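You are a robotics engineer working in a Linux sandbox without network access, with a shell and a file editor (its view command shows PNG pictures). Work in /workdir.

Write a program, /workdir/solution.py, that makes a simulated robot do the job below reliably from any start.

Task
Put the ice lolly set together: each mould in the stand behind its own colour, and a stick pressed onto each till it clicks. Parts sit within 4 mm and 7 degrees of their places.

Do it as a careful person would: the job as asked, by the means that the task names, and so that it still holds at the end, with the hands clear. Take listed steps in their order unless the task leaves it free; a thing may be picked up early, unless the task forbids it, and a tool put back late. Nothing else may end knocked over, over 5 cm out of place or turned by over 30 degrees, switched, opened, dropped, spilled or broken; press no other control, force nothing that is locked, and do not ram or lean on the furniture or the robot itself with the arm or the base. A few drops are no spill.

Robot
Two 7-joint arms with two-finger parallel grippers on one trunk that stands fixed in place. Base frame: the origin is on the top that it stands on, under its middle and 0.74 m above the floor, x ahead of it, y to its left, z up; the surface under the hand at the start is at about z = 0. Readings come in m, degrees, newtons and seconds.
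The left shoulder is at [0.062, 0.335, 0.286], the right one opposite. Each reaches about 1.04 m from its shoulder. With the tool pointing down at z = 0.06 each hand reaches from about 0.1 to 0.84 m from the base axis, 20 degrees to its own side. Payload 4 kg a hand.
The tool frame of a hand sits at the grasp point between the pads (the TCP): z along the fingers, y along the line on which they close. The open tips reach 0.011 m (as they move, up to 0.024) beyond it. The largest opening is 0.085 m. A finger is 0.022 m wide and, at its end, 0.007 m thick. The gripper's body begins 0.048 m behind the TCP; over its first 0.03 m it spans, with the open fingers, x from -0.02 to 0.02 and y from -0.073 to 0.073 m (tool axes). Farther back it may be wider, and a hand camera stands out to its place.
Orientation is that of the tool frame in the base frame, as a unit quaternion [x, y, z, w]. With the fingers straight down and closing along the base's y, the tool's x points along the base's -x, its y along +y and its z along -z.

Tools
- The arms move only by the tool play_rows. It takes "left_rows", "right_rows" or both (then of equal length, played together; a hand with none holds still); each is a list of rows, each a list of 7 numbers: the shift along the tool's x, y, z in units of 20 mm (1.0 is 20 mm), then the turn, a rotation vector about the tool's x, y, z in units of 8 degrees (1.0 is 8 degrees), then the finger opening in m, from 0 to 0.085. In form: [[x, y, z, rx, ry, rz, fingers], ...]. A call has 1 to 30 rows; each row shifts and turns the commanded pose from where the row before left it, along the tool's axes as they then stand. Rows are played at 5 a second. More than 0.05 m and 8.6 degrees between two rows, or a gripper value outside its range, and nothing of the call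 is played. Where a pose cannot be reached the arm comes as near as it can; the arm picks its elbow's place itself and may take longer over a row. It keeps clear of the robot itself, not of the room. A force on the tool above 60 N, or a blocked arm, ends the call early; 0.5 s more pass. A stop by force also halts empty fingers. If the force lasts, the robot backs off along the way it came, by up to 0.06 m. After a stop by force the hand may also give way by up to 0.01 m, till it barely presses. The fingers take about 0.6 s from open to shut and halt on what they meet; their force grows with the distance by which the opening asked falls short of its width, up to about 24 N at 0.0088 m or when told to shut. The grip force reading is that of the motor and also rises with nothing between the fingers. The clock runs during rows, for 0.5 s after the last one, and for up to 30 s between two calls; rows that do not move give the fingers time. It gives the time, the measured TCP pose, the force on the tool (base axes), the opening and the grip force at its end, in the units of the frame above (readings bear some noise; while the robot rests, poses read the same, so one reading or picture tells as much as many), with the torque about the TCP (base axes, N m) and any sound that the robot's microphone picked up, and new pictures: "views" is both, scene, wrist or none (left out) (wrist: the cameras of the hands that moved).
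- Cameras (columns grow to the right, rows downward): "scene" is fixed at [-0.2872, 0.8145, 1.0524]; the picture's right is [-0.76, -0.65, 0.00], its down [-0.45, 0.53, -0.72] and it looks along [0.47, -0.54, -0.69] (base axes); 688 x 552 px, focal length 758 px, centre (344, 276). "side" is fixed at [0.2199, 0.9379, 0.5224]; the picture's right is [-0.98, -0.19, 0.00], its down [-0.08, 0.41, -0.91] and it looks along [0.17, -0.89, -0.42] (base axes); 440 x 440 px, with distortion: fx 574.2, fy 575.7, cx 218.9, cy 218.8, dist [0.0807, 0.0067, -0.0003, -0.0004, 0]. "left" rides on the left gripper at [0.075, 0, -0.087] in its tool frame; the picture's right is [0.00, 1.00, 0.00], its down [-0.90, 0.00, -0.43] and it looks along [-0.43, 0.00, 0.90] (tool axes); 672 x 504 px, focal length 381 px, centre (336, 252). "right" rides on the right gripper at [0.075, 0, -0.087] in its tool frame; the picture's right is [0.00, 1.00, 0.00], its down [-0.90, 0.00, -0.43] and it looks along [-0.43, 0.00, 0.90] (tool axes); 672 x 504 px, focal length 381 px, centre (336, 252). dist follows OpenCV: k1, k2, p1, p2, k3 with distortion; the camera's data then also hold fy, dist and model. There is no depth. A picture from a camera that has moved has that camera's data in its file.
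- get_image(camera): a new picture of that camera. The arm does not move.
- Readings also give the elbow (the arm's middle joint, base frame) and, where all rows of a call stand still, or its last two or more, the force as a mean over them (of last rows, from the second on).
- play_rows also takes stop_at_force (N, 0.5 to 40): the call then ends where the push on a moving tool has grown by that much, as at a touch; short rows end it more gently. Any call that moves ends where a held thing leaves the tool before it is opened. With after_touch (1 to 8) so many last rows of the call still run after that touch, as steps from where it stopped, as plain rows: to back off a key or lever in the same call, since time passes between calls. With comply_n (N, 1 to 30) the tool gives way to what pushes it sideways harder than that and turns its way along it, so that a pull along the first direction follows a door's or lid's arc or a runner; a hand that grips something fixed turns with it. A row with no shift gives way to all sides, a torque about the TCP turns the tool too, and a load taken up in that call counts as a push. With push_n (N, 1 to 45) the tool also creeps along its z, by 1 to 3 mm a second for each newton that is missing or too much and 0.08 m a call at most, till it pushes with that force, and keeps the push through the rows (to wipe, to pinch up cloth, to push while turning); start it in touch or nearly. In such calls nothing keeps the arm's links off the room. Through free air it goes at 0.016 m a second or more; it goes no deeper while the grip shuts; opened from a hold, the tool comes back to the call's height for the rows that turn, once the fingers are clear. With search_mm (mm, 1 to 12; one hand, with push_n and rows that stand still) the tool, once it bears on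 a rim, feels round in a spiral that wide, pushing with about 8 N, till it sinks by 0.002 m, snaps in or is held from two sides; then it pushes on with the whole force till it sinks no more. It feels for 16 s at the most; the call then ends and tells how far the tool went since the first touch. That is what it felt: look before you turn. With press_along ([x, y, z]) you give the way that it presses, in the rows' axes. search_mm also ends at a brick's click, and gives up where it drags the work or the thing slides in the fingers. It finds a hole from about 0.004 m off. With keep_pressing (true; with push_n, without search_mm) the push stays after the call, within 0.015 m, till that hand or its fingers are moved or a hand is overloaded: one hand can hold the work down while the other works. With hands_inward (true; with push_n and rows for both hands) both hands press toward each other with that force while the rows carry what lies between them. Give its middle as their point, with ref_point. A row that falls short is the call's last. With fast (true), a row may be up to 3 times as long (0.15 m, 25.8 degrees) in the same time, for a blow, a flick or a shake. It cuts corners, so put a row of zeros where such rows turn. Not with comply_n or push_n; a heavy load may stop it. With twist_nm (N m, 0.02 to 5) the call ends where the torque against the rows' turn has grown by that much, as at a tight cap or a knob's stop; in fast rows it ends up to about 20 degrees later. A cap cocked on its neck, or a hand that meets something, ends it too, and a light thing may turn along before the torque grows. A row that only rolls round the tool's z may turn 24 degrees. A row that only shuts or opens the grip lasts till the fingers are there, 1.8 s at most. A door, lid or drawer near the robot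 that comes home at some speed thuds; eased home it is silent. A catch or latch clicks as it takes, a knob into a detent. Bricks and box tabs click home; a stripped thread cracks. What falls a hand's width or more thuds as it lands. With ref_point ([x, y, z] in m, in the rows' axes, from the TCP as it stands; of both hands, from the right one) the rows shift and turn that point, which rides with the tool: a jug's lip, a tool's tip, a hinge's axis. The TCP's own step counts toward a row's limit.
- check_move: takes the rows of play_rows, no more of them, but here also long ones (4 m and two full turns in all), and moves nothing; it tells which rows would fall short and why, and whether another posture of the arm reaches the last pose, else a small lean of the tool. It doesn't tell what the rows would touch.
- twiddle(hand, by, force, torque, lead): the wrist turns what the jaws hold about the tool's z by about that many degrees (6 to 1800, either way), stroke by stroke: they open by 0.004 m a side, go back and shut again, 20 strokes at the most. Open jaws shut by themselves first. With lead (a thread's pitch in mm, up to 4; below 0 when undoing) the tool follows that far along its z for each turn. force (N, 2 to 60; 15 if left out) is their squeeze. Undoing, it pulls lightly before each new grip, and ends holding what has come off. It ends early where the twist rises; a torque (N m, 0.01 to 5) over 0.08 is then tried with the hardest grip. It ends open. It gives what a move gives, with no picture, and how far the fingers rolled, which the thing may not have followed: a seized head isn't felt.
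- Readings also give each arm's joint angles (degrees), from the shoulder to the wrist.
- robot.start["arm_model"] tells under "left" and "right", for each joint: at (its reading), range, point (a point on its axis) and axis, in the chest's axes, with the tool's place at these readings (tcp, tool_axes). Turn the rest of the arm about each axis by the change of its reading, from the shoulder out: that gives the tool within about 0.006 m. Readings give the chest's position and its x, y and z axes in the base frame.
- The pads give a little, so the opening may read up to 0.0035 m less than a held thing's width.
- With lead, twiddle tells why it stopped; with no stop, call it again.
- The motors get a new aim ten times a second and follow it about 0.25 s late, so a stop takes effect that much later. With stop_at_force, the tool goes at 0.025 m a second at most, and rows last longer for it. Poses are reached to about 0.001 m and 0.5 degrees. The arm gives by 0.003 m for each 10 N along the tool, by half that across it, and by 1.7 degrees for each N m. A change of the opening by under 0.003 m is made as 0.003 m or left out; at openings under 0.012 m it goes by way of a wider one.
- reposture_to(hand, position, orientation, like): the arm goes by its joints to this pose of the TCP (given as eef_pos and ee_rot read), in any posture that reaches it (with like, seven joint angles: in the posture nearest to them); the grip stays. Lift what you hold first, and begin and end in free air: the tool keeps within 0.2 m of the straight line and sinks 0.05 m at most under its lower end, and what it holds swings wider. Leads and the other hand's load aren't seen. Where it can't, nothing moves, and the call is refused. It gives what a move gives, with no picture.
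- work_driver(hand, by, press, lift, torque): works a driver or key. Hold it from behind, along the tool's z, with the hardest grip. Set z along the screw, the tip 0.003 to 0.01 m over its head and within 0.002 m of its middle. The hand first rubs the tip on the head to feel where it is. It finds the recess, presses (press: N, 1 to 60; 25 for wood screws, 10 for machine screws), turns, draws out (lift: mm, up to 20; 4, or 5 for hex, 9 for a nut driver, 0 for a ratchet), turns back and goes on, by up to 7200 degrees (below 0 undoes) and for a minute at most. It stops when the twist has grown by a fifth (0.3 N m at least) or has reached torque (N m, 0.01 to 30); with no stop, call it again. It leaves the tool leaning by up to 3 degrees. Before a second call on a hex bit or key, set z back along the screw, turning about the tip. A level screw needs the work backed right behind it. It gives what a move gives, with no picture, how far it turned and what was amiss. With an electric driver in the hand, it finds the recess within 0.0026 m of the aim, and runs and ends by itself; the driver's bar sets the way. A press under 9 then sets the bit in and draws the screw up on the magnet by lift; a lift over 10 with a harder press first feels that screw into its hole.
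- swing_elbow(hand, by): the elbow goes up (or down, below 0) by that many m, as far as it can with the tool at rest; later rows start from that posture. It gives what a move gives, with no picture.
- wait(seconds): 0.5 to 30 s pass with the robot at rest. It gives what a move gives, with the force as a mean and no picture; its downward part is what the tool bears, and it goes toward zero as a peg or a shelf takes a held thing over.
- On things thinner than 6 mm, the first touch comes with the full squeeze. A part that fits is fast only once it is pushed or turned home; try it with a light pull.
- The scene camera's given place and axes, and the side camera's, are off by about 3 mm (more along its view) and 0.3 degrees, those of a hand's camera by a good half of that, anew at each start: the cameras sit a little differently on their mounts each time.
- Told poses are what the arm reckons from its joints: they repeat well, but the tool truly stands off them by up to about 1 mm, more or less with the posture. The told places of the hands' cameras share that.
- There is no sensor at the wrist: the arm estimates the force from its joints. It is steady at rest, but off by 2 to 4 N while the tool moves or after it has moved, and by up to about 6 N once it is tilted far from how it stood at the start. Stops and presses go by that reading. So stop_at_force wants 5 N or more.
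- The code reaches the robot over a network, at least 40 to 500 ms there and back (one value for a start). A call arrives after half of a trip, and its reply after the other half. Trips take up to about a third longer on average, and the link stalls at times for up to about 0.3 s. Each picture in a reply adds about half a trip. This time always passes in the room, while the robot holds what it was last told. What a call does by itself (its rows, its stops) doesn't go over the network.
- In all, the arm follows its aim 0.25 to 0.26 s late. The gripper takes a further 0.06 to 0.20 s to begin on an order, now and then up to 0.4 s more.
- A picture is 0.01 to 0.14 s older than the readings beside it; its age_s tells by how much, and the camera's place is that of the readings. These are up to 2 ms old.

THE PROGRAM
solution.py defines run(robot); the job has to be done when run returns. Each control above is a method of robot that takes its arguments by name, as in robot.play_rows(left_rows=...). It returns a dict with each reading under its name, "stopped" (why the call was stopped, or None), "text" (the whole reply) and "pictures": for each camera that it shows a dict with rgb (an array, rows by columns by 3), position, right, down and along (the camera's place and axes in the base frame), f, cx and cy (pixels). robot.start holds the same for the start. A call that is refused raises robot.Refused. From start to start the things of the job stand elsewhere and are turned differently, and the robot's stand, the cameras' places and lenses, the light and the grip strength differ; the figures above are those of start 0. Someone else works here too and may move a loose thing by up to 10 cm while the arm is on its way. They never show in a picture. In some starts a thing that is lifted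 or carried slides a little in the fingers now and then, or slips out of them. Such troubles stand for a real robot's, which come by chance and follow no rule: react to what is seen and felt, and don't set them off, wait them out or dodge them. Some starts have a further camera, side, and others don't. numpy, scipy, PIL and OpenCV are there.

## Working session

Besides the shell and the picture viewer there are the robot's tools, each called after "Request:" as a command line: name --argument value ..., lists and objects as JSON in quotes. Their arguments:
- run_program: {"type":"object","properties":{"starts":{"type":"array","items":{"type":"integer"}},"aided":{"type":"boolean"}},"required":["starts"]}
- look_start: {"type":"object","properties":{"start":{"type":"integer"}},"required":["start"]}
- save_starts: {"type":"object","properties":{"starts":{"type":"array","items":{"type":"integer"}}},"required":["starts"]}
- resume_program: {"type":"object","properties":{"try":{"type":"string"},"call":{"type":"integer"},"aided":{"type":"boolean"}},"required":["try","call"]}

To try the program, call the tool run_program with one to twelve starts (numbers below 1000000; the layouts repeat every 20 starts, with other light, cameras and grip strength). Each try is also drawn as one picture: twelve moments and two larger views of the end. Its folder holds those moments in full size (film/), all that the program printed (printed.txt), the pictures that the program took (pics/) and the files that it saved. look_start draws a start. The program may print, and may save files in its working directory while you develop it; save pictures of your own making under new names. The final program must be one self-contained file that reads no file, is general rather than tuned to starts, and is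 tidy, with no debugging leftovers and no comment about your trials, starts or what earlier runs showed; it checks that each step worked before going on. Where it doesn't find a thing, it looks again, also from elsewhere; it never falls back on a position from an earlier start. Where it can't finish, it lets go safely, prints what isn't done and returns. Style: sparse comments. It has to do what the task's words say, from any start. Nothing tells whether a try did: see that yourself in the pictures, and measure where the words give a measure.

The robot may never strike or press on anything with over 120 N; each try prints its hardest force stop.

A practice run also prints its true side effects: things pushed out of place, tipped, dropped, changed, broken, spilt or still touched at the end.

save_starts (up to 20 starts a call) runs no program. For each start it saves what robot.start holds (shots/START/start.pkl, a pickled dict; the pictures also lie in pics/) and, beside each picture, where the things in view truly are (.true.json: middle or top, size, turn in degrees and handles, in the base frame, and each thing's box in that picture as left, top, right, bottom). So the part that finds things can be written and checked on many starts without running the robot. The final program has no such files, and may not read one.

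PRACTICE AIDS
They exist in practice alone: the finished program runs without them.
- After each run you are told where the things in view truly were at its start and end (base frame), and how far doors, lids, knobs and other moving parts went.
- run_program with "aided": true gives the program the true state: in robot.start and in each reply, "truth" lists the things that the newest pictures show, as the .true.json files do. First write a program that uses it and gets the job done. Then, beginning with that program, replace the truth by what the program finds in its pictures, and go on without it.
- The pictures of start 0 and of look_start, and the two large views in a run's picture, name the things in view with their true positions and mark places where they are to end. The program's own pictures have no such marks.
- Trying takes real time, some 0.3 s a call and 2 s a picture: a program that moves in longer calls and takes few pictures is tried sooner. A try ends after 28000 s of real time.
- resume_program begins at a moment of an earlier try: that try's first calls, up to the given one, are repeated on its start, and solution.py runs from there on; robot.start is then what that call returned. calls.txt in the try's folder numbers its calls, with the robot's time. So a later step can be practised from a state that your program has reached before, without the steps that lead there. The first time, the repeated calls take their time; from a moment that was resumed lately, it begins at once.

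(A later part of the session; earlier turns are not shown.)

```bash
cd /workdir && cat src/d_job.py
```

```text
# ---------------------------------------------------------------- the job

TRUSTED, CERTAIN = 0.24, 0.3
MOULD_SEAT, STICK_SEAT, TUBE_SEAT = PLATE + RIM, 0.035, 0.055
OVERVIEW = ((0.38, 0.29, 180), (0.38, -0.25, 180), (0.36, 0.07, 180), (0.36, -0.04, 180))
WIDE_VIEW = ((0.3, 0.45, 270), (0.3, -0.4, 90), (0.44, 0.2, 60), (0.44, -0.2, 300),
             (0.27, 0.12, 200), (0.27, -0.12, 160), (0.42, 0.5, 180), (0.42, -0.48, 180))


class Job:
    def __init__(self, robot):
        self.robot, reading = robot, dict(robot.start)
        self.hands = [Hand(robot, side, reading) for side in ('left', 'right')]
        self.posts = [Thing(POST, Pose(hand.shoulder * [1, 1, 0]), 'white') for hand in self.hands]
        self.table = self.board = self.leaflet = self.stand = self.rest = self.order = None
        self.parts, self.clicked, self.failures = [], set(), Counter()

    def other(self, hand):
        return self.hands[hand is self.hands[0]]

    def things(self, *but):
        known = (self.table, self.board, self.leaflet, self.stand, self.rest, *self.posts, *self.parts)
        return [thing for thing in known if thing and thing not in but]

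    def socket(self, colour):
        return self.stand.pose @ Pose((SOCKETS[self.order.index(colour)], 0, MOULD_SEAT))

    def tubes(self):
        return [self.rest.pose @ Pose((0, y, TUBE_SEAT), turn('z', 90)) for y in TUBES] if self.rest else []

    def seated(self, colour):
        return next((part for part in self.parts if self.order and part.colour == colour
                     and alike(part.pose, self.socket(colour), 0.004, 7)), None)

    def stick_on(self, colour, within=0.003):
        mould = self.seated(colour)
        return next((part for part in self.parts if mould and part.shape is STICK
                     and alike(part.pose, mould.pose.raised(STICK_SEAT), within, 7)), None)

    def capped(self, colour):
        return colour in self.clicked and self.stick_on(colour, 0.004)

    def undone(self):
        return ([f'the {colour} mould is not in the stand' for colour in COLOURS if not self.seated(colour)]
                + [f'no stick is pressed onto the {colour} mould' for colour in COLOURS if not self.capped(colour)])

    # ---- getting about

    def route(self, hand, goal):
        """Up, across above whatever is in the way, and down."""
        start, other = hand.tool, self.other(hand)
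        things = self.things() + other.body(other.tool)
        for z in np.arange(max(start.pos[2], goal.pos[2]), 0.45, 0.015):
            first, last = start.raised(z - start.pos[2]), goal.raised(z - goal.pos[2])
            for rounds in (0, 1, -1):
                across, down = glide(first, last, 0.035, rounds), glide(last, goal, 0.025)
                if len(across) > 45 or not hand.can_follow(across + down):
                    continue
                if (all(gap(hand.body(tool), things) > 0.012 for tool in [first, *glide(first, last, 0.02, rounds)])
                        and all(gap(hand.body(tool), things) > 0.003 for tool in down)):
                    return [*glide(start, first, 0.025), first, *across, last, *down]
        raise Trouble(f'the {hand.side} hand has no clear way')

    def travel(self, hand, goal):
        other = self.other(hand)
        if goal is not hand.home and abs(other.tool.pos[1] - goal.pos[1]) < 0.28:
            self.park(other)
        if goal is not hand.home and hand.wound and not hand.load:
            self.park(hand)
        hand.go(self.route(hand, goal))

    def park(self, hand):
        if not same_pose(hand.tool, hand.home, 0.01, 5):
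            try:
                self.travel(hand, hand.home)
            except Trouble:
                hand.follow(glide(hand.tool, hand.tool.raised(0.38 - hand.tool.pos[2]), 0.025))
        if hand.tool.pos[2] > 0.3 and (hand.wound or not same_pose(hand.tool, hand.home, 0.01, 5)):
            hand.unwind()

    # ---- looking

    def look(self, hand):
        other = self.other(hand)
        riders = gripper(hand.tool, hand.width)[:1] + hand.carried(hand.tool) + other.body(other.tool)
        picture = hand.picture()
        return View(picture, hand.tool @ hand.mount, riders)

    def look_from(self, tools):
        views = []
        for tool in tools:
            hand = min(self.hands, key=lambda h: h.strain(tool) + norm(tool.pos - h.shoulder) * 5 + 3 * bool(h.load))
            if hand.strain(tool) < np.inf:
                hand.opening = hand.opening if hand.load else OPEN
                with suppress(Trouble):
                    self.travel(hand, tool)
                    views.append(self.look(hand))
        return views

    def look_around(self, spot):
        heading = np.degrees(np.arctan2(*(spot - min((h.shoulder for h in self.hands), key=lambda s: norm(s - spot)))[1::-1]))
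        tools = []
        for yaw in heading + np.array([60, 180, 300]):
            tool = pointing_down((*spot[:2], 0.21), yaw) @ Pose((0.045, 0, 0))
            tools.append(next((t for t in map(tool.raised, (0, 0.04, 0.08, 0.12))
                               if gap(gripper(t, OPEN), self.things()) > 0.02
                               and min(h.strain(t) for h in self.hands) < np.inf), None))
        return self.look_from(filter(None, tools))

    def confirm(self, thing, views, spread):
        """The thing as the pictures show it near its supposed place, or None."""
        score, seen = best_fit(thing.shape, thing.colour, [thing.pose], views, self.things(thing), spread)
        return seen if score > TRUSTED else None

    def refresh(self, thing, view, spread):
        seen = self.confirm(thing, [view], spread)
        if not seen:
            raise Trouble('a thing is not where it was')
        thing.pose = seen.pose

    def measure_load(self, hand, view):
        """Finds where the part now sits between the fingers; it is taken as turned only if that is plain to see."""
        tool, held, views = hand.tool, hand.carried(hand.tool)[0], [view.without_loads()]
        starts = [held.pose.shifted(dx * tool.rot[:, 0]) for dx in (0, -0.012, 0.012)]
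        slid, turned = (best_fit(held.shape, held.colour, starts, views, [], freedom((0.008, 0.001, 0.008), degrees, tool.rot))
                        for degrees in (0, (4, 15, 4)))
        score, seen = turned if turned[0] > slid[0] + 0.07 else slid
        if score < TRUSTED:
            raise Trouble('the held part is not seen in the fingers')
        hand.load = seen.at(tool.inv() @ seen.pose)

    def find_furniture(self, known, shape, colour, views):
        seen = known and self.confirm(known, views, level(0.003, 2))
        if seen and support(seen, views, self.things(known)) > 0.4:
            return seen
        others = [thing for thing in self.things(known) if thing not in self.parts]
        score, found = find_upright(shape, colour, self.board.pose.raised(BOARD_TOP).pos, (0.14, 0.39), views, others)
        return found if score > TRUSTED else seen

    def find_seated(self, views):
        """Adds the sticks in the rest, and the moulds and sticks in the stand."""
        sockets = [self.stand.pose @ Pose((x, 0, MOULD_SEAT)) for x in SOCKETS] if self.stand else []
        for pose in self.tubes() + [socket.raised(STICK_SEAT) for socket in sockets]:
            score, stick = best_fit(STICK, 'white', [pose], views, self.things(), freedom(0.003, (0, 0, 3)))
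            if score > CERTAIN:
                self.parts.append(stick)
        sticks = list(self.parts)
        for socket in sockets:
            shares = {c: fill(Thing(MOULD, socket, c), views, self.things()) for c in COLOURS}
            mould = Thing(MOULD, socket, max(shares, key=shares.get))
            if not any(alike(stick.pose, socket.raised(STICK_SEAT), 0.007, 10) for stick in sticks):
                mould = self.confirm(mould, views, level(0.002, 2))
            if mould and shares[mould.colour] > 0.25 and mould.colour not in (p.colour for p in self.parts):
                self.parts.append(mould)

    def missing(self):
        wanted = Counter([*COLOURS, *['white'] * 4])
        wanted.subtract(part.colour for part in self.parts + [hand.load for hand in self.hands if hand.load])
        return list(wanted.elements())

    def recognise(self, views):
        """Works out where everything is; returns the places that are worth a closer look."""
        self.board = self.board or find_board(views)
        if not self.board:
            return []
        self.table = Thing(TABLE, self.board.pose, 'ground')
        self.leaflet = self.leaflet or find_leaflet(views, self.board)
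        self.stand = self.find_furniture(self.stand, STAND, 'white', views)
        self.rest = self.find_furniture(self.rest, REST, 'light', views)
        middle, self.parts, spots = self.board.pose, [], []
        self.find_seated(views)
        for colour in self.missing():
            if colour in COLOURS:
                score, part = find_upright(MOULD, colour, middle.raised(BOARD_TOP + RIM).pos, AREA, views, self.things())
                self.parts += [part] if score > CERTAIN else []
        for colour in self.missing():
            score, part = find_fallen(MOULD if colour in COLOURS else STICK, colour, middle.pos, views, self.things())
            spots += [part.pose.pos] if part else []
            if score > TRUSTED:
                self.parts.append(part)
            elif colour == 'white':
                break
        tabs = self.stand and read_tabs(self.stand, views, self.things(self.stand))
        self.stand, self.order = tabs or (self.stand, None)
        return spots + ([self.stand.pose.pos] if self.stand and not tabs else [])

    def survey(self):
        views = self.look_from(pointing_down((x, y, 0.34), yaw) for x, y, yaw in OVERVIEW)
        visited, wide = [], [pointing_down((x, y, 0.36), yaw) for x, y, yaw in WIDE_VIEW]
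        for _ in range(5):
            spots = [spot for spot in self.recognise(views) if all(norm(spot - old) > 0.05 for old in visited)]
            if spots:
                visited.append(spots[0])
                views += self.look_around(spots[0])
            elif wide and (self.missing() or not self.order):
                views, wide = views + self.look_from(wide), []
            else:
                break
        if not self.order:
            raise Trouble('the stand and its colours were not found')

    # ---- planning

    def base_for(self, part):
        """The thing that this part goes into."""
        if part.shape is MOULD:
            return self.stand
        free = [colour for colour in self.order if self.seated(colour) and not self.capped(colour)]
        mouths = {self.seated(colour): self.socket(colour).raised(RIM + 0.004).pos for colour in free}
        blocked = {mould: min((p.distance(mouth[None])[0] for p in self.parts if p not in (part, mould)), default=1) < 0.008
                   for mould, mouth in mouths.items()}
        return min(mouths, key=lambda mould: (blocked[mould], norm(mouths[mould] - part.pose.pos) > 0.03), default=None)

    def seat(self, part, base):
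        return self.socket(part.colour) if base is self.stand else base.pose.raised(STICK_SEAT)

    def placing(self, hand, part, grasp, width):
        """The easier of the two tool poses that seat a part held like this, with its cost."""
        base, best = self.base_for(part), (np.inf, None)
        for flip in FLIPS if base else ():
            tool = self.seat(part, base) @ flip @ grasp
            cost = max(hand.strain(tool), hand.strain(tool.raised(0.1)))
            if cost < best[0] and lean(tool) < 42 and gap(gripper(tool, width + 0.016), self.things(part, base)) > 0.002:
                best = cost, tool
        return best

    def seat_is_free(self, part):
        base = self.base_for(part)
        loose = [p for p in self.parts if p not in (part, base)]
        return base and all(gap([part.at(self.seat(part, base).raised(z))], loose) > 0.001 for z in (0.01, 0.05))

    def room(self, part, grasp, opening):
        """Clearance of the fingers on their way to this grasp and as they shut."""
        tool, others = part.pose @ grasp.pose, self.things(part)
        if gap(gripper(tool, grasp.width + 0.008), [part]) < 0.0015:
            return 0.0
        return min(gap(gripper(tool, grasp.width), others),
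                   *(gap(gripper(backed(tool, by), opening), others) for by in (0, 0.025, 0.055)))

    def plan_pick(self, part):
        options = [(grasp.cost + 1.2 * (lean(tool) / 40) ** 1.5 + hand.strain(tool) + 2 * norm(tool.pos - hand.shoulder)
                    + self.failures[hand, grasp], hand, grasp)
                   for grasp in GRASPS[part.shape] if lean(tool := part.pose @ grasp.pose) < 48 for hand in self.hands]
        best = np.inf, None
        for cost, hand, grasp in sorted(options, key=lambda option: option[0]):
            if cost >= best[0]:
                break
            if hand.strain(backed(part.pose @ grasp.pose, 0.055)) == np.inf:
                continue
            for spare, extra in ((0.022, 0), (0.011, 0.4)):
                room = self.room(part, grasp, grasp.width + spare)
                total = cost + extra + 0.6 * ramp(-room, -0.006, -0.002) if room > 0.002 else np.inf
                if total < best[0] and grasp.from_top:
                    total += min(self.placing(hand, part, grasp.pose, grasp.width)[0], 5)
                if total < best[0]:
                    best = total, (hand, grasp, grasp.width + spare)
        return best[1]

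    def plan_meeting(self, giver, taker):
        """Where both hands meet so that the taker gets the part from its top."""
        load, options = giver.load, []
        for grasp in (g for g in GRASPS[load.shape] if g.from_top):
            relative = load.pose @ grasp.pose
            room = min(gap(gripper(backed(relative, by), grasp.width + 0.022), gripper(Pose(), giver.width))
                       for by in (0, 0.03))
            cost = grasp.cost + ramp(-room, -0.015, -0.004) + ramp(grasp.pose.rot[2, 2], -1, -0.85)
            if room < 0.004 or lean(relative) > 165 or self.placing(taker, load, grasp.pose, grasp.width)[1] is None:
                continue
            middle, across = unit(UP + relative.rot[:, 2]), unit(UP - relative.rot[:, 2])
            level_out = np.array([np.cross(across, middle), across, middle])
            for heading, pitch, bias, y, z in grid((-30, 0, 30), (-20, 0, 20), (-15, 0, 15), (-0.08, 0.02, 0.12), (0.2, 0.26)):
                facing = turn('ZYX', (heading, pitch, bias)) @ turn('z', 90 + 90 * giver.outward) @ DOWN
                tool = Pose((0.35, y, z), facing @ level_out)
                strain = giver.strain(tool) + max(taker.strain(backed(tool @ relative, by)) for by in (0, 0.06))
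                options.append((cost + strain + 5 * z + (abs(heading) + abs(pitch) + abs(bias)) / 150, tool, grasp))
        for cost, tool, grasp in sorted(options, key=lambda option: option[0])[:300]:
            movers = giver.body(tool) + gripper(tool @ load.pose @ grasp.pose, 0.06)
            if cost < np.inf and gap(movers, self.things()) > 0.02:
                return tool, grasp
        return None

    # ---- handling

    def close_on(self, hand, part, grasp):
        tool = part.pose @ grasp.pose
        hand.shift(backed(tool, 0.045))
        if hand.feel(tool, 8) and norm(hand.tool.pos - tool.pos) > 0.004:
            hand.shift(backed(tool, 0.055))
            raise Trouble('the fingers met something on their way')
        opening = hand.opening
        hand.set_fingers(0)
        if not max(grasp.width - 0.005, 0.0007) < hand.width < grasp.width + 0.004:
            hand.set_fingers(max(opening, hand.width + 0.008))
            hand.shift(backed(tool, 0.055))
            raise Trouble('the fingers missed the part')
        hand.load, hand.load_width = part.at(grasp.pose.inv()), hand.width

    def pick(self, part, hand, grasp, opening):
        self.failures[hand, grasp] += 0.3
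        hand.opening = opening
        self.travel(hand, backed(part.pose @ grasp.pose, 0.055))
        self.refresh(part, self.look(hand), level(0.006, 10))
        if self.room(part, grasp, opening) < 0.0005:
            raise Trouble('no room for the fingers')
        self.close_on(hand, part, grasp)
        self.parts.remove(part)
        self.failures[hand, grasp] -= 0.3

    def hand_over(self, giver, tool, grasp):
        taker = self.other(giver)
        self.travel(giver, tool)
        self.measure_load(giver, self.look(giver))
        taker.opening = grasp.width + 0.022
        part = giver.carried(giver.tool)[0]
        ready = backed(part.pose @ grasp.pose, 0.055)
        taker.go(self.route(taker, backed(ready, 0.04)) + glide(backed(ready, 0.04), ready, 0.02))
        try:
            self.refresh(part, self.look(taker).without_loads(), freedom(0.006, 4))
            self.close_on(taker, part, grasp)
        except Trouble:
            taker.shift(backed(ready, 0.04))
            raise
        giver.release()
        giver.shift(backed(giver.tool, 0.08))
        self.park(giver)

    def line_up(self, hand, base, height):
        """Looks at the held part and its place, and brings the part to this height above it."""
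        for _ in range(4):
            view = self.look(hand)
            self.measure_load(hand, view)
            self.refresh(base, view, level(0.005, 4))
            tool = min((self.seat(hand.load, base) @ flip @ hand.load.pose.inv() for flip in FLIPS),
                       key=lambda pose: norm(rotvec(pose.rot.T @ hand.tool.rot)))
            settled = same_pose(hand.tool, tool.raised(height), 0.006, 4)
            hand.shift(tool.raised(max(height, hand.tool.pos[2] - tool.pos[2])))
            if hand.tool.pos[2] > tool.pos[2] + height + 0.003:
                hand.shift(tool.raised(height))
            if settled:
                return tool
        raise Trouble('the part does not stay put in the fingers')

    def seat_mould(self, hand, tool):
        hand.feel(tool.raised(-0.008), 6)
        if hand.tool.pos[2] > tool.pos[2] + 0.003:
            hand.press(10, search_mm=4)
        return hand.tool.pos[2] < tool.pos[2] + 0.003

    def seat_stick(self, hand, tool, colour):
        hand.heard = ''
        hand.feel(tool.raised(-0.005), 6)
        if 'snap' not in hand.heard and hand.tool.pos[2] < tool.pos[2] + 0.012:
            hand.press(30, search_mm=3)
        home = hand.tool.pos[2] < tool.pos[2] + 0.003
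        if 'snap' not in hand.heard and home:
            hand.press(45)
        if 'snap' in hand.heard:
            self.clicked.add(colour)
        return home or colour in self.clicked

    def place(self, hand, tool):
        base, is_mould = self.base_for(hand.load), hand.load.shape is MOULD
        height = 0.053 if is_mould else 0.07
        tops = [p.top for p in self.parts if norm(p.pose.pos[:2] - tool.pos[:2]) < 0.15]
        self.travel(hand, tool.raised(max(height, max(tops, default=0) + 0.015 - hand.carried(tool)[0].foot)))
        for _ in range(3):
            tool = self.line_up(hand, base, height)
            if self.seat_mould(hand, tool) if is_mould else self.seat_stick(hand, tool, base.colour):
                break
            hand.shift(tool.raised(height))
        else:
            raise Trouble('the part does not go into its place')
        part = hand.load.at(self.seat(hand.load, base))
        hand.release()
        self.parts.append(part)
        hand.shift(hand.tool.raised(0.06))
        if not self.confirm(part, [self.look(hand)], freedom(0.002, 2)):
            raise Trouble('the part is not seen in its place')

    def set_down(self, hand):
        """Puts the held part on a free spot of the board."""
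        held = hand.carried(hand.tool)[0]
        low = hand.tool.raised(BOARD_TOP - held.foot)
        spots = self.board.pose(grid(np.linspace(-0.09, 0.09, 7), np.linspace(-0.34, 0.34, 23), [0]))
        tools = [low.shifted((spot - held.pose.pos) * [1, 1, 0]) for spot in spots]
        tool = max((t for t in tools if hand.strain(t) < np.inf), default=low,
                   key=lambda t: gap(hand.body(t.raised(0.01)), self.things(self.board, self.table), 0.05) - 0.03 * norm(t.pos - low.pos))
        self.travel(hand, tool.raised(0.03))
        hand.feel(tool.raised(-0.01), 6)
        self.parts += hand.carried(hand.tool)
        hand.release()
        hand.shift(backed(hand.tool, 0.06))

    def deliver(self, hand):
        tool = self.placing(hand, hand.load, hand.load.pose.inv(), hand.width)[1]
        if tool and self.seat_is_free(hand.load):
            return self.place(hand, tool)
        meeting = self.seat_is_free(hand.load) and self.plan_meeting(hand, self.other(hand))
        if meeting:
            return self.hand_over(hand, *meeting)
        self.set_down(hand)
        raise Trouble('the part had to be put down')

    def step(self):
        """Does the next thing; tells whether there was one."""
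        for hand in self.hands:
            if hand.load:
                self.deliver(hand)
                return True
        moulds = [p for p in self.parts if p.shape is MOULD and not self.seated(p.colour)]
        sticks = [p for p in self.parts if p.shape is STICK and p not in map(self.capped, COLOURS)]
        for group in (moulds, sticks):
            for part in sorted(group, key=lambda p: (p.pose.tilt < 5, norm(p.pose.pos - self.stand.pose.pos))):
                plan = self.seat_is_free(part) and self.plan_pick(part)
                if plan:
                    self.pick(part, *plan)
                    return True
        return False

    def do(self):
        for _ in range(14):
            try:
                self.survey()
                if not self.step():
                    return
                while self.step():
                    pass
            except (Trouble, self.robot.Refused) as trouble:
                print(f'Looking again: {trouble}.')

    def finish(self):
        for hand in self.hands:
            with suppress(Trouble, self.robot.Refused):
                if hand.load:
                    self.set_down(hand)
            with suppress(Trouble, self.robot.Refused):
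                self.park(hand)
        print('Not done: ' + '; '.join(self.undone()) + '.' if self.undone() else 'The set is put together.')


def run(robot):
    job = Job(robot)
    job.do()
    job.finish()
```

```bash
cd /workdir && cat dev/harness.py dev/lib.py mk.sh tr.sh dev/ed.py dev/calls.py dev/tools.py; ls shots | head -50; du -sh runs shots; df -h . | tail -1
```

```text
# ================= dev harness =================
import pickle, time, traceback, zlib
DROPS = __DROPS__
_out = None
def T(*a):
    print(*a, file=_out, flush=True)
def fmt(p): return f"({p.pos[0]:.4f},{p.pos[1]:.4f},{p.pos[2]:.4f}) yaw {p.yaw:.0f} tilt {p.tilt:.0f}"
class Proxy:
    def __init__(s, robot):
        s.r, s.start, s.Refused, s.log = robot, robot.start, robot.Refused, []
        s.last = robot.start; s.truth = None; s.drops = 0; s.job = None; s.cpu = 0
        s.rng = np.random.default_rng(zlib.crc32(robot.start['pictures']['left']['rgb'].tobytes()))
    def __getattr__(s, name):
        def call(**kw):
            try: reply = s.inject(kw) if name == 'play_rows' else getattr(s.r, name)(**kw)
            except s.Refused as e:
                s.log.append((name, kw, str(e))); T('   refused', name, str(e)[:150]); raise
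            keep = dict(reply)
            if keep.get('pictures'):
                keep['pictures'] = {k: {**p, 'rgb': cv2.imencode('.png', p['rgb'])[1]} for k, p in keep['pictures'].items()}
            s.log.append((name, kw, keep))
            if 'clock' in reply: s.last = reply
            if name == 'get_image': s.truth = reply.get('truth')
            extra = {k: v for k, v in reply.items() if k == 'heard' or 'short' in k}
            if (reply.get('stopped') and 'changed by as' not in reply['stopped']) or (extra and 'snap' not in str(extra)): T(f"   [{len(s.log)}]", name, str(reply.get('stopped'))[:70], str(extra)[:200])
            return reply
        return call
    def inject(s, kw):
        side = 'left' if 'left_rows' in kw else 'right'; rows = kw[side + '_rows']
        hand = s.job.hands[side == 'right']
        far = norm(np.array(rows)[:, :3]).sum() * 0.02
        if s.drops < DROPS and hand.load and len(kw) == 2 and far > 0.2 and s.rng.random() < 0.45:
            j = int(s.rng.integers(4, len(rows) - 1)); s.drops += 1
            rows = [list(r) for r in rows[:j + 2]]
            for r in rows[-3:]: r[6] = min(0.085, hand.width + 0.014)
            s.r.play_rows(**{side + '_rows': rows}, views='none')
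            reply = s.r.play_rows(**{side + '_rows': [[0] * 7]}, views='none')
            T('   INJECTED DROP'); reply['stopped'] = 'the held thing left the tool'
            return reply
        return s.r.play_rows(**kw)
def versus(robot, thing):
    key = {MOULD: thing.colour + ' lolly', STICK: 'lolly stick', STAND: 'stand', REST: 'rest'}[thing.shape]
    c = thing.pose.pos + UP * {STAND: 0.023, REST: 0.031}.get(thing.shape, 0)
    ts = [t for n, k, r in robot.log[-12:] if isinstance(r, dict) for t in r.get('truth') or [] if key in t['name']][::-1]
    if not ts: return ''
    t = min(ts, key=lambda t: round(norm(c - t['centre']), 3))
    return f"err {((c - t['centre']) * 1e3).round(1)} tilt {t['tilt']}" + (f" dyaw {wrap(thing.pose.yaw - t['yaw'], 180):.1f}" if t['tilt'] < 10 else '')
def traced(cls, name, robot, before=None, after=None):
    f = getattr(cls, name)
    def g(self, *a, **k):
        t0 = time.process_time()
        if before: T(f"{robot.last['clock']:.0f}s [{len(robot.log)}] {name}", before(self, *a))
        try: r = f(self, *a, **k)
        except Exception as e:
            if not getattr(e, 'told', 0): T(f'  !! [{len(robot.log)}]', name, repr(e)); e.told = 1
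            raise
        if after: T(f'  [{len(robot.log)}] {name} {time.process_time() - t0:.1f}s', after(self, r, *a))
        return r
    setattr(cls, name, g)
def instrument(robot):
    global best_fit
    plain, scores = best_fit, []
    def best_fit(*a):
        r = plain(*a); scores.append(round(float(r[0]), 2)); return r
    def pop():
        r = list(scores); scores.clear(); return r
    joints = lambda h: np.round(h.reading[h.side + '_joint angles']).astype(int)
    traced(Job, 'recognise', robot, after=lambda j, r, v: f"views {len(v)} spots {len(r)} order {j.order and ''.join(c[0] for c in j.order)} {pop()}" + ''.join(
        f"\n      {t.colour} {fmt(t.pose)} {versus(robot, t)}" for t in [j.stand, j.rest, *j.parts] if t and t.pose.tilt > 4) + f" parts {len(j.parts)}")
    traced(Job, 'pick', robot, before=lambda j, p, h, g, o: f"{p.colour} {h.side} w {g.width:.3f} cost {g.cost:.1f} top {g.from_top} lean {lean(p.pose @ g.pose):.0f} open {o:.3f}",
           after=lambda j, r, p, h, g, o: f"w {h.width} {joints(h)}")
    traced(Job, 'refresh', robot, after=lambda j, r, t, *a: f"{t.colour} {pop()} {versus(robot, t)}")
    traced(Job, 'measure_load', robot, after=lambda j, r, h, v: f"{(h.load.pose.pos * 1e3).round(1)} {pop()} {versus(robot, h.carried(h.tool)[0])}")
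    traced(Job, 'confirm', robot)
    traced(Job, 'place', robot, before=lambda j, h, t: f"{h.load.colour} {h.side}", after=lambda j, r, h, t: f"{pop()} {versus(robot, j.parts[-1])} {joints(h)}")
    traced(Job, 'seat_mould', robot, after=lambda j, r, h, t: f"{r} dz {(h.tool.pos - t.pos) * 1e3}")
    traced(Job, 'seat_stick', robot, after=lambda j, r, h, t, c: f"{r} dz {(h.tool.pos - t.pos) * 1e3} {h.heard}")
    traced(Job, 'plan_meeting', robot, after=lambda j, r, *a: r and f"{fmt(r[0])}")
    traced(Job, 'plan_pick', robot, after=lambda j, r, p: f"{p.colour} {bool(r)}")
    traced(Job, 'hand_over', robot, before=lambda j, h, *a: h.side, after=lambda j, r, h, *a: f"{joints(h)} {joints(j.other(h))}")
    traced(Job, 'set_down', robot, before=lambda j, h: h.side)
    for n in ('route', 'survey', 'close_on', 'line_up'): traced(Job, n, robot)
    traced(Hand, 'go', robot)
def run(robot):
    global _out
    _out = open('trace.txt', 'w'); np.set_printoptions(precision=1, suppress=True)
    robot = Proxy(robot); instrument(robot)
    try:
        job = robot.job = Job(robot)
        job.do(); job.finish(); T('END', job.undone(), robot.last['clock'], 'cpu', round(time.process_time()))
    except Exception:
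        T(traceback.format_exc()); print('CRASH', traceback.format_exc()[-300:])
    finally:
        pickle.dump((dict(robot.start), robot.log), open('log.pkl', 'wb'))
import sys,glob,pickle,json,time,os; sys.path.insert(0,'.')
for f in sorted(glob.glob('src/[a-d]*.py')): exec(compile(open(f).read(),f,'exec'))
from dev.tools import cam,montage,rect3
np.set_printoptions(precision=4,suppress=True,linewidth=170)
def tool(r,side): return Pose(r[side+'_eef_pos'],Rotation.from_quat(r[side+'_ee_rot']).as_matrix())
def told(c): return Pose(c['position'],Rotation.from_matrix(np.column_stack([c['right'],c['down'],c['along']])).as_matrix())
def grip(r,side): return Thing(gripper_shape(round(r[side+'_width']*1000)),tool(r,side),'black')
def mkview(c,r,side,off=(0,0,0)):
    return View(c,told(c).shifted(tool(r,side).rot@np.array(off)),[grip(r,side)])
def things(T,all=False):
    out=[]
    for t in T:
        n=t['name']; c=np.array(t['centre']); R=turn('z',t['yaw'])
        if t['tilt']>3 and not all: continue
        if 'mould' in n: out.append(Thing(MOULD,Pose(c,R),n.split()[0]))
        elif n=='lolly stick': out.append(Thing(STICK,Pose(c,R),'white'))
        elif 'stand' in n: out.append(Thing(STAND,Pose([*c[:2],0.008],R),'white'))
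        elif 'rest' in n: out.append(Thing(REST,Pose([*c[:2],0.008],R),'light'))
    return out
def draw(v,ths,others=(),k=3,box=None,col=(255,0,255),riders=True):
    im=cv2.resize(v.rgb.astype(np.uint8),None,fx=k,fy=k,interpolation=cv2.INTER_CUBIC)
    for t in ths:
        s=t.shape; sight=t.pose.local(v.camera.pos)-s.points
        a,b=(sight*s.first).sum(1)>0,(sight*s.second).sum(1)>0
        i=np.flatnonzero((a!=b)|(a&b&s.sharp))
        if riders: i=i[v.sees(t.pose(s.points[i]),[o for o in [*others,*ths] if o is not t])]
        i=i[~t.hides(v.camera.pos,t.pose(s.points[i]),-0.0003)]
        i=i[v.covers(v.project(t.pose(s.points[i])),-5)]
        for p,q in zip(v.project(t.pose(s.points[i]-s.spans[i]*.3)),v.project(t.pose(s.points[i]+s.spans[i]*.3))):
            cv2.line(im,tuple(np.rint(((p+.5)*k-.5)*16).astype(int).tolist()),tuple(np.rint(((q+.5)*k-.5)*16).astype(int).tolist()),col,1,cv2.LINE_AA,4)
    if box: im=im[int(box[1]*k):int(box[3]*k),int(box[0]*k):int(box[2]*k)]
    return im
NOM=Pose((0.0751,0,-0.0878),Rotation.from_matrix([[0,-.9031,-.4295],[1,0,0],[0,-.4295,.9031]]).as_matrix())
PADS=Shape(pad_solids(0.0853,0,0.0015)+pad_solids(0.0853,0.0015,0.0067),step=0.0015)
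def calib(c):
    t=fit(Thing(PADS,Pose(),'black'),[View(c,NOM,[])],[],freedom(0.005,0)); return NOM.shifted(-t.pose.pos)
def load(f,mode='cam'):
    L=pickle.load(open(f,'rb')); M={}; out=[]
    for n,side,g,r in L:
        if side not in('left','right'): continue
        c=cam(g)
        if side not in M: M[side]=calib(c)
        tp=told(c)@NOM.inv() if mode=='cam' else tool(r,side)
        v=View(c,tp@M[side],[Thing(gripper_shape(round(r[side+'_width']*1000)),tp,'black')])
        v.tool,v.name,v.side,v.truth,v.r=tp,n,side,g['truth'],r
        out.append(v)
    return out

def readlog(d):
    st,L=pickle.load(open(d+'/log.pkl','rb'))
    for n,kw,r in L:
        if isinstance(r,dict) and r.get('pictures'):
            for p in r['pictures'].values(): p['rgb']=cv2.imdecode(p['rgb'],1)
    return st,L
def logviews(d,a=0,b=10**6):
    """views by call number, riders = own fingers and the other gripper"""
    st,L=readlog(d); last=st; M={}; out={}
    for i,(n,kw,r) in enumerate(L,1):
        if not isinstance(r,dict): continue
        if 'clock' in r: last=r
        if n=='get_image':
            s=kw['camera']; c=r['pictures'][s]; o='right' if s=='left' else 'left'
            if s not in M: M[s]=calib(c)
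            if a<=i<=b:
                v=View(c,tool(last,s)@M[s],[grip(last,s),*gripper(tool(last,o),last[o+'_width'])])
                v.tool,v.side,v.truth,v.r=tool(last,s),s,r.get('truth',[]),last; out[i]=v
    return out
class Replay:
    class Refused(Exception): pass
    def __init__(s,d,upto=10**6): s.start,s.L=readlog(d); s.i=0; s.upto=upto
    def __getattr__(s,name):
        def call(**kw):
            if s.i>=min(s.upto,len(s.L)): raise StopIteration
            n,k,r=s.L[s.i]; s.i+=1
            assert n==name,(s.i,n,name)
            if isinstance(r,str): raise s.Refused(r)
            return r
        return call
#!/bin/bash
# mk.sh            -> clean solution ; mk.sh N -> with harness, N injected drops
cd /workdir; cat src/*.py > solution.py
if [ -n "$1" ]; then sed "s/__DROPS__/$1/" dev/harness.py >> solution.py; fi
python -c "import solution"
#!/bin/bash
# brief trace: troubles and recoveries
for d in "$@"; do echo "== $d"; awk '/INJECTED|!!|left the tool|recognise|^      |hand_over|set_down|plan_meeting|top False|False|END|refused|short|Error|Trace|File|stopped/ {print}' $d/trace.txt | cut -c1-${W:-170}; done
def sub(f,*pairs):
    s=open(f).read()
    for a,b in pairs:
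        assert s.count(a)==1,(a,s.count(a))
        s=s.replace(a,b)
    open(f,'w').write(s)
def between(f,a,b,new):
    s=open(f).read(); i=s.index(a); j=s.index(b,i) if b else len(s)
    open(f,'w').write(s[:i]+new+s[j:])
import pickle,sys,numpy as np
st,L=pickle.load(open(sys.argv[1]+'/log.pkl','rb'))
a,b=int(sys.argv[2]),int(sys.argv[3])
for i,(n,kw,r) in enumerate(L[a-1:b],a):
    if not isinstance(r,dict): print(i,n,r[:200]); continue
    if 'clock' not in r: print(i,n,kw); continue
    s='left' if 'left_rows' in kw or kw.get('hand')=='left' else 'right'
    print(i,n,s,len(kw.get(s+'_rows',[])),{k:v for k,v in kw.items() if k not in('left_rows','right_rows','views','press_along')},r['clock'],r[s+'_eef_pos'],np.round(r[s+'_joint angles']).astype(int),r[s+'_elbow'],r[s+'_force'],r[s+'_width'],(r['stopped'] or '')[:50])
    if len(sys.argv)>4: print('    ',[l[:400] for l in r['text'].split('\n') if not l.startswith(('left_','right_','chest','clock'))])
import numpy as np, cv2, pickle
from PIL import Image, ImageDraw
def proj(c,P):
    d=np.asarray(P,float)-c['position']
    z=d@c['along']
    return np.stack([c['cx']+c['f']*(d@c['right'])/z, c['cy']+c['f']*(d@c['down'])/z],-1)
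def ray(c,u,v):
    return c['along']+c['right']*(u-c['cx'])/c['f']+c['down']*(v-c['cy'])/c['f']
def onz(c,u,v,z):
    r=ray(c,u,v); return c['position']+r*(z-c['position'][2])/r[2]
def rect(c,cx,cy,z,w,h,res,grid=0.01):
    ys=cy+(np.arange(int(w/res))-int(w/res)/2)*res; xs=cx+(np.arange(int(h/res))-int(h/res)/2)*res
    Y,X=np.meshgrid(ys,xs)
    uv=proj(c,np.stack([X,Y,np.full_like(X,z)],-1)).astype(np.float32)-0.5
    im=cv2.remap(c['rgb'],uv[...,0],uv[...,1],cv2.INTER_CUBIC)
    if grid:
        for k in range(-30,31):
            j=int(round(len(ys)/2+k*grid/res)); i=int(round(len(xs)/2+k*grid/res))
            col=np.array([255,0,0] if k==0 else [0,0,255])
            if 0<=j<len(ys): im[::3,j]=col
            if 0<=i<len(xs): im[i,::3]=col
    return im
def cam(e): return list(e['pictures'].values())[0]
def montage(ims, cols=3, name='m0.png', scale=1.0):
    h,w=ims[0].shape[:2]; rows=(len(ims)+cols-1)//cols
    W=np.zeros((rows*h,cols*w,3),np.uint8)
    for i,im in enumerate(ims): W[(i//cols)*h:(i//cols)*h+im.shape[0],(i%cols)*w:(i%cols)*w+im.shape[1]]=im
    if scale!=1: W=cv2.resize(W,None,fx=scale,fy=scale,interpolation=cv2.INTER_AREA if scale<1 else cv2.INTER_CUBIC)
    Image.fromarray(W).save(name)
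from scipy.spatial.transform import Rotation as Rot
def rect3(c,o,a,b,w,h,res,grid=0.01):
    us=(np.arange(int(w/res))-int(w/res)/2)*res; vs=(np.arange(int(h/res))-int(h/res)/2)*res
    U,V=np.meshgrid(us,vs)
    uv=proj(c,np.asarray(o)+U[...,None]*a+V[...,None]*b).astype(np.float32)-0.5
    im=cv2.remap(c['rgb'],uv[...,0],uv[...,1],cv2.INTER_CUBIC)
    for k in range(-30,31):
        j=int(round(len(us)/2+k*grid/res)); i=int(round(len(vs)/2+k*grid/res))
        col=np.array([255,0,0] if k==0 else [0,0,255])
        if 0<=j<len(us): im[::3,j]=col
        if 0<=i<len(vs): im[i,::3]=col
    return im
0
1
10
11
12
13
14
15
16
17
18
19
2
3
4
5
6
7
8
9
639M	runs
109M	shots
/dev/vda        252G  2.1G   80G   3% /
```

```bash
cd /workdir && ls runs/009_start1 runs/009_start1/film | head -40; ./tr.sh runs/009_start1 runs/009_start4 | head -120
```

```text
runs/009_start1:
calls.txt
film
film.png
log.pkl
pics
printed.txt
solution.py
trace.txt

runs/009_start1/film:
00_0s.png
01_28s.png
02_59s.png
03_96s.png
04_122s.png
05_157s.png
06_215s.png
07_276s.png
08_361s.png
09_513s.png
10_644s.png
11_771s.png
== runs/009_start1
  [11] recognise 5.2s views 4 spots 0 order rygp [0.58, 0.54, 0.52, 0.52, 0.5, 0.52, 0.08, 0.08, 0.09, 0.05, 0.0, 0.0, 0.0, 0.0, 0.55, 0.55, 0.56, 0.56] parts 8
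   INJECTED DROP
   [60] play_rows the held thing left the tool {}
  !! [60] go Trouble('a part slipped out of the fingers')
  [70] recognise 6.7s views 4 spots 3 order None [0.5, 0.65, 0.53, 0.58, 0.56, 0.58, 0.0, 0.0, 0.05, 0.0, 0.41, 0.11, 0.02, 0.6, 0.01, 0.13, 0.05, 0.21] parts 6
  [77] recognise 10.0s views 7 spots 2 order rygp [0.46, 0.66, 0.53, 0.58, 0.56, 0.58, 0.0, 0.0, 0.03, 0.0, 0.44, 0.09, 0.03, 0.68, 0.0, 0.11, 0.02, 0.65]
      green (0.3148,0.0528,0.1136) yaw -69 tilt 88 err [ 0.8 -0.2 -0.4] tilt 88 parts 7
  [84] recognise 13.7s views 10 spots 2 order rygp [0.56, 0.67, 0.53, 0.58, 0.56, 0.58, 0.0, 0.0, 0.02, 0.0, 0.46, 0.08, 0.04, 0.68, 0.0, 0.09, 0.02, 0.65]
      green (0.3148,0.0528,0.1137) yaw -68 tilt 88 err [ 0.8 -0.2 -0.3] tilt 88 parts 7
  [107] recognise 21.3s views 18 spots 2 order rygp [0.56, 0.57, 0.53, 0.54, 0.53, 0.54, 0.0, 0.0, 0.03, 0.0, 0.45, 0.09, 0.04, 0.68, 0.01, 0.1, 0.01, 0.64]
      green (0.3148,0.0529,0.1136) yaw -69 tilt 88 err [ 0.8 -0.1 -0.4] tilt 88 parts 7
292s [107] pick green left w 0.039 cost 2.0 top False lean 2 open 0.061
  [112] plan_meeting 2.7s (0.3500,-0.0800,0.2000) yaw 90 tilt 150
327s [112] hand_over left
   INJECTED DROP
   [113] play_rows the held thing left the tool {}
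  !! [113] go Trouble('a part slipped out of the fingers')
  [124] recognise 3.8s views 4 spots 2 order None [0.5, 0.61, 0.51, 0.53, 0.52, 0.53, 0.0, 0.0, 0.06, 0.0, 0.56, 0.51, 0.0, 0.6, 0.15, 0.56]
      green (0.3700,-0.1330,0.0289) yaw 178 tilt 89 err [ 0.  -1.   0.9] tilt 88 parts 8
  [133] recognise 6.2s views 7 spots 1 order rygp [0.52, 0.6, 0.51, 0.52, 0.49, 0.46, 0.0, 0.0, 0.05, 0.0, 0.56, 0.51, 0.0, 0.6, 0.11, 0.56]
      green (0.3699,-0.1326,0.0289) yaw 178 tilt 89 err [-0.1 -0.6  0.9] tilt 88 parts 8
398s [133] pick green right w 0.024 cost 2.0 top False lean 2 open 0.046
  [139] plan_meeting 2.2s (0.3500,0.1200,0.2000) yaw -90 tilt 150
424s [139] hand_over right
  [149] hand_over 0.5s [-51   1 -26  98   0  81  26] [-15  26   8 131 -60  73 -22]
   [170] play_rows stopped in row 5 (right hand): it sank and bears again, or is held fro {'heard': 'snap'}
   [179] play_rows stopped in row 10 (right hand): the held thing left the tool; the comm {'heard': 'thud'}
  !! [179] go Trouble('a part slipped out of the fingers')
  [188] recognise 3.5s views 4 spots 2 order None [0.55, 0.56, 0.51, 0.0, 0.0, 0.51, 0.57, 0.0, 0.0, 0.0, 0.51, 0.56, 0.6, 0.51]
      white (0.3129,-0.1382,0.0370) yaw 169 tilt 113 err [-0.1 -0.2  1. ] tilt 113 parts 8
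  [194] recognise 5.5s views 7 spots 1 order rygp [0.52, 0.6, 0.45, 0.0, 0.0, 0.49, 0.57, 0.0, 0.0, 0.0, 0.49, 0.57, 0.62, 0.53]
      white (0.3124,-0.1379,0.0359) yaw 167 tilt 113 err [-0.6  0.1 -0.1] tilt 113 parts 8
558s [194] pick white right w 0.035 cost 2.3 top False lean 8 open 0.057
  [200] plan_meeting 0.4s (0.3500,0.1200,0.2000) yaw -90 tilt 148
583s [200] hand_over right
  [211] hand_over 0.6s [-35   0 -10  98   0  82  25] [  0  41  33 132 -66  91  -2]
   [219] play_rows stopped in row 5 (left hand): it sank and bears again, or is held from {'heard': 'snap'}
   [237] play_rows stopped in row 5 (right hand): it sank and bears again, or is held fro {'heard': 'snap'}
   [253] play_rows stopped in row 5 (right hand): it sank and bears again, or is held fro {'heard': 'snap'}
  [265] recognise 1.3s views 4 spots 1 order None [0.55, 0.63, 0.0, 0.0, 0.0, 0.0, 0.56, 0.49, 0.5, 0.5] parts 8
  [273] recognise 2.1s views 7 spots 0 order rygp [0.53, 0.56, 0.0, 0.0, 0.0, 0.0, 0.49, 0.49, 0.49, 0.47] parts 8
END [] 770.7 cpu 101
== runs/009_start4
  [12] recognise 5.5s views 4 spots 1 order None [0.6, 0.61, 0.51, 0.52, 0.53, 0.53, 0.01, 0.03, 0.05, 0.05, 0.0, 0.0, 0.0, 0.0, 0.59, 0.5, 0.55, 0.58] parts 8
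  [24] recognise 6.7s views 7 spots 0 order rygp [0.56, 0.55, 0.51, 0.52, 0.53, 0.53, 0.02, 0.09, 0.08, 0.08, 0.0, 0.0, 0.0, 0.0, 0.55, 0.54, 0.53, 0.54] parts 8
   INJECTED DROP
   [31] play_rows the held thing left the tool {}
  !! [31] go Trouble('a part slipped out of the fingers')
  [41] recognise 3.7s views 4 spots 1 order None [0.55, 0.68, 0.54, 0.56, 0.55, 0.57, 0.01, 0.0, 0.03, 0.01, 0.0, 0.45, 0.0, 0.0, 0.56, 0.57, 0.55] parts 8
  [52] recognise 5.5s views 7 spots 0 order rygp [0.53, 0.55, 0.52, 0.54, 0.56, 0.57, 0.08, 0.0, 0.07, 0.02, 0.0, 0.49, 0.0, 0.0, 0.52, 0.56, 0.52] parts 8
   INJECTED DROP
   [74] play_rows the held thing left the tool {}
  !! [74] go Trouble('a part slipped out of the fingers')
  [83] recognise 4.1s views 4 spots 2 order None [0.56, 0.65, 0.52, 0.55, 0.54, 0.53, 0.01, 0.0, 0.01, 0.0, 0.0, 0.47, 0.0, 0.55, 0.55, 0.12, 0.38]
      green (0.2323,0.4091,0.0340) yaw 116 tilt 108 err [ 7.3 -2.9 13. ] tilt 88 parts 8
  [89] recognise 6.1s views 7 spots 2 order None [0.54, 0.64, 0.52, 0.55, 0.54, 0.53, 0.01, 0.0, 0.01, 0.0, 0.0, 0.47, 0.0, 0.55, 0.61, 0.06, 0.53]
      green (0.2251,0.4118,0.0204) yaw -91 tilt 89 err [ 0.1 -0.2 -0.6] tilt 88 parts 8
  [100] recognise 8.3s views 10 spots 1 order rygp [0.51, 0.53, 0.49, 0.54, 0.54, 0.53, 0.07, 0.0, 0.04, 0.0, 0.0, 0.47, 0.0, 0.56, 0.62, 0.07, 0.53]
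      green (0.2250,0.4118,0.0201) yaw 89 tilt 89 err [ 0.  -0.2 -0.9] tilt 88 parts 8
310s [100] pick green right w 0.039 cost 2.6 top False lean 17 open 0.061
  !! [101] route Trouble('the right hand has no clear way')
  [112] recognise 3.8s views 4 spots 2 order None [0.54, 0.64, 0.53, 0.55, 0.54, 0.55, 0.02, 0.0, 0.02, 0.0, 0.0, 0.43, 0.0, 0.54, 0.57, 0.06, 0.38]
      green (0.2322,0.4107,0.0326) yaw 113 tilt 107 err [ 7.2 -1.3 11.6] tilt 88 parts 8
  [121] recognise 6.0s views 7 spots 2 order None [0.52, 0.64, 0.53, 0.55, 0.54, 0.55, 0.05, 0.0, 0.02, 0.0, 0.0, 0.43, 0.0, 0.54, 0.59, 0.06, 0.53]
      green (0.2247,0.4118,0.0199) yaw 91 tilt 89 err [-0.3 -0.2 -1.1] tilt 88 parts 8
  [133] recognise 8.5s views 10 spots 1 order rygp [0.52, 0.54, 0.52, 0.54, 0.54, 0.55, 0.07, 0.0, 0.05, 0.0, 0.0, 0.5, 0.0, 0.6, 0.59, 0.07, 0.53]
      green (0.2247,0.4118,0.0196) yaw 92 tilt 89 err [-0.3 -0.2 -1.4] tilt 88 parts 8
429s [133] pick green right w 0.038 cost 2.9 top False lean 17 open 0.060
  [140] plan_meeting 2.8s (0.3500,0.1200,0.2000) yaw -35 tilt 138
459s [140] hand_over right
  [151] hand_over 0.5s [-48   1 -23  98   0  82  25] [-51  44 -38 121 -39  62  29]
   [188] play_rows stopped in row 5 (right hand): it sank and bears again, or is held fro {'heard': 'snap'}
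   [204] play_rows stopped in row 5 (right hand): it sank and bears again, or is held fro {'heard': 'snap'}
  !! [207] route Trouble('the left hand has no clear way')
  [217] recognise 1.5s views 4 spots 1 order None [0.52, 0.59, 0.47, 0.02, 0.0, 0.52, 0.53, 0.48, 0.0, 0.0, 0.5, 0.57] parts 8
  [225] recognise 2.5s views 7 spots 0 order rygp [0.49, 0.52, 0.47, 0.01, 0.0, 0.52, 0.42, 0.48, 0.0, 0.0, 0.56, 0.58] parts 8
  [240] seat_stick 0.0s False dz [-1.7 -1.6  9.1] 
   [245] play_rows stopped in row 5 (right hand): it sank and bears again, or is held fro {'heard': 'snap'}
   [261] play_rows stopped in row 5 (right hand): it sank and bears again, or is held fro {'heard': 'snap'}
  [273] recognise 1.3s views 4 spots 1 order None [0.54, 0.66, 0.0, 0.01, 0.0, 0.0, 0.54, 0.48, 0.49, 0.48] parts 8
  [281] recognise 2.2s views 7 spots 0 order rygp [0.51, 0.56, 0.0, 0.01, 0.0, 0.0, 0.44, 0.48, 0.46, 0.44] parts 8
END [] 813.8 cpu 85
```

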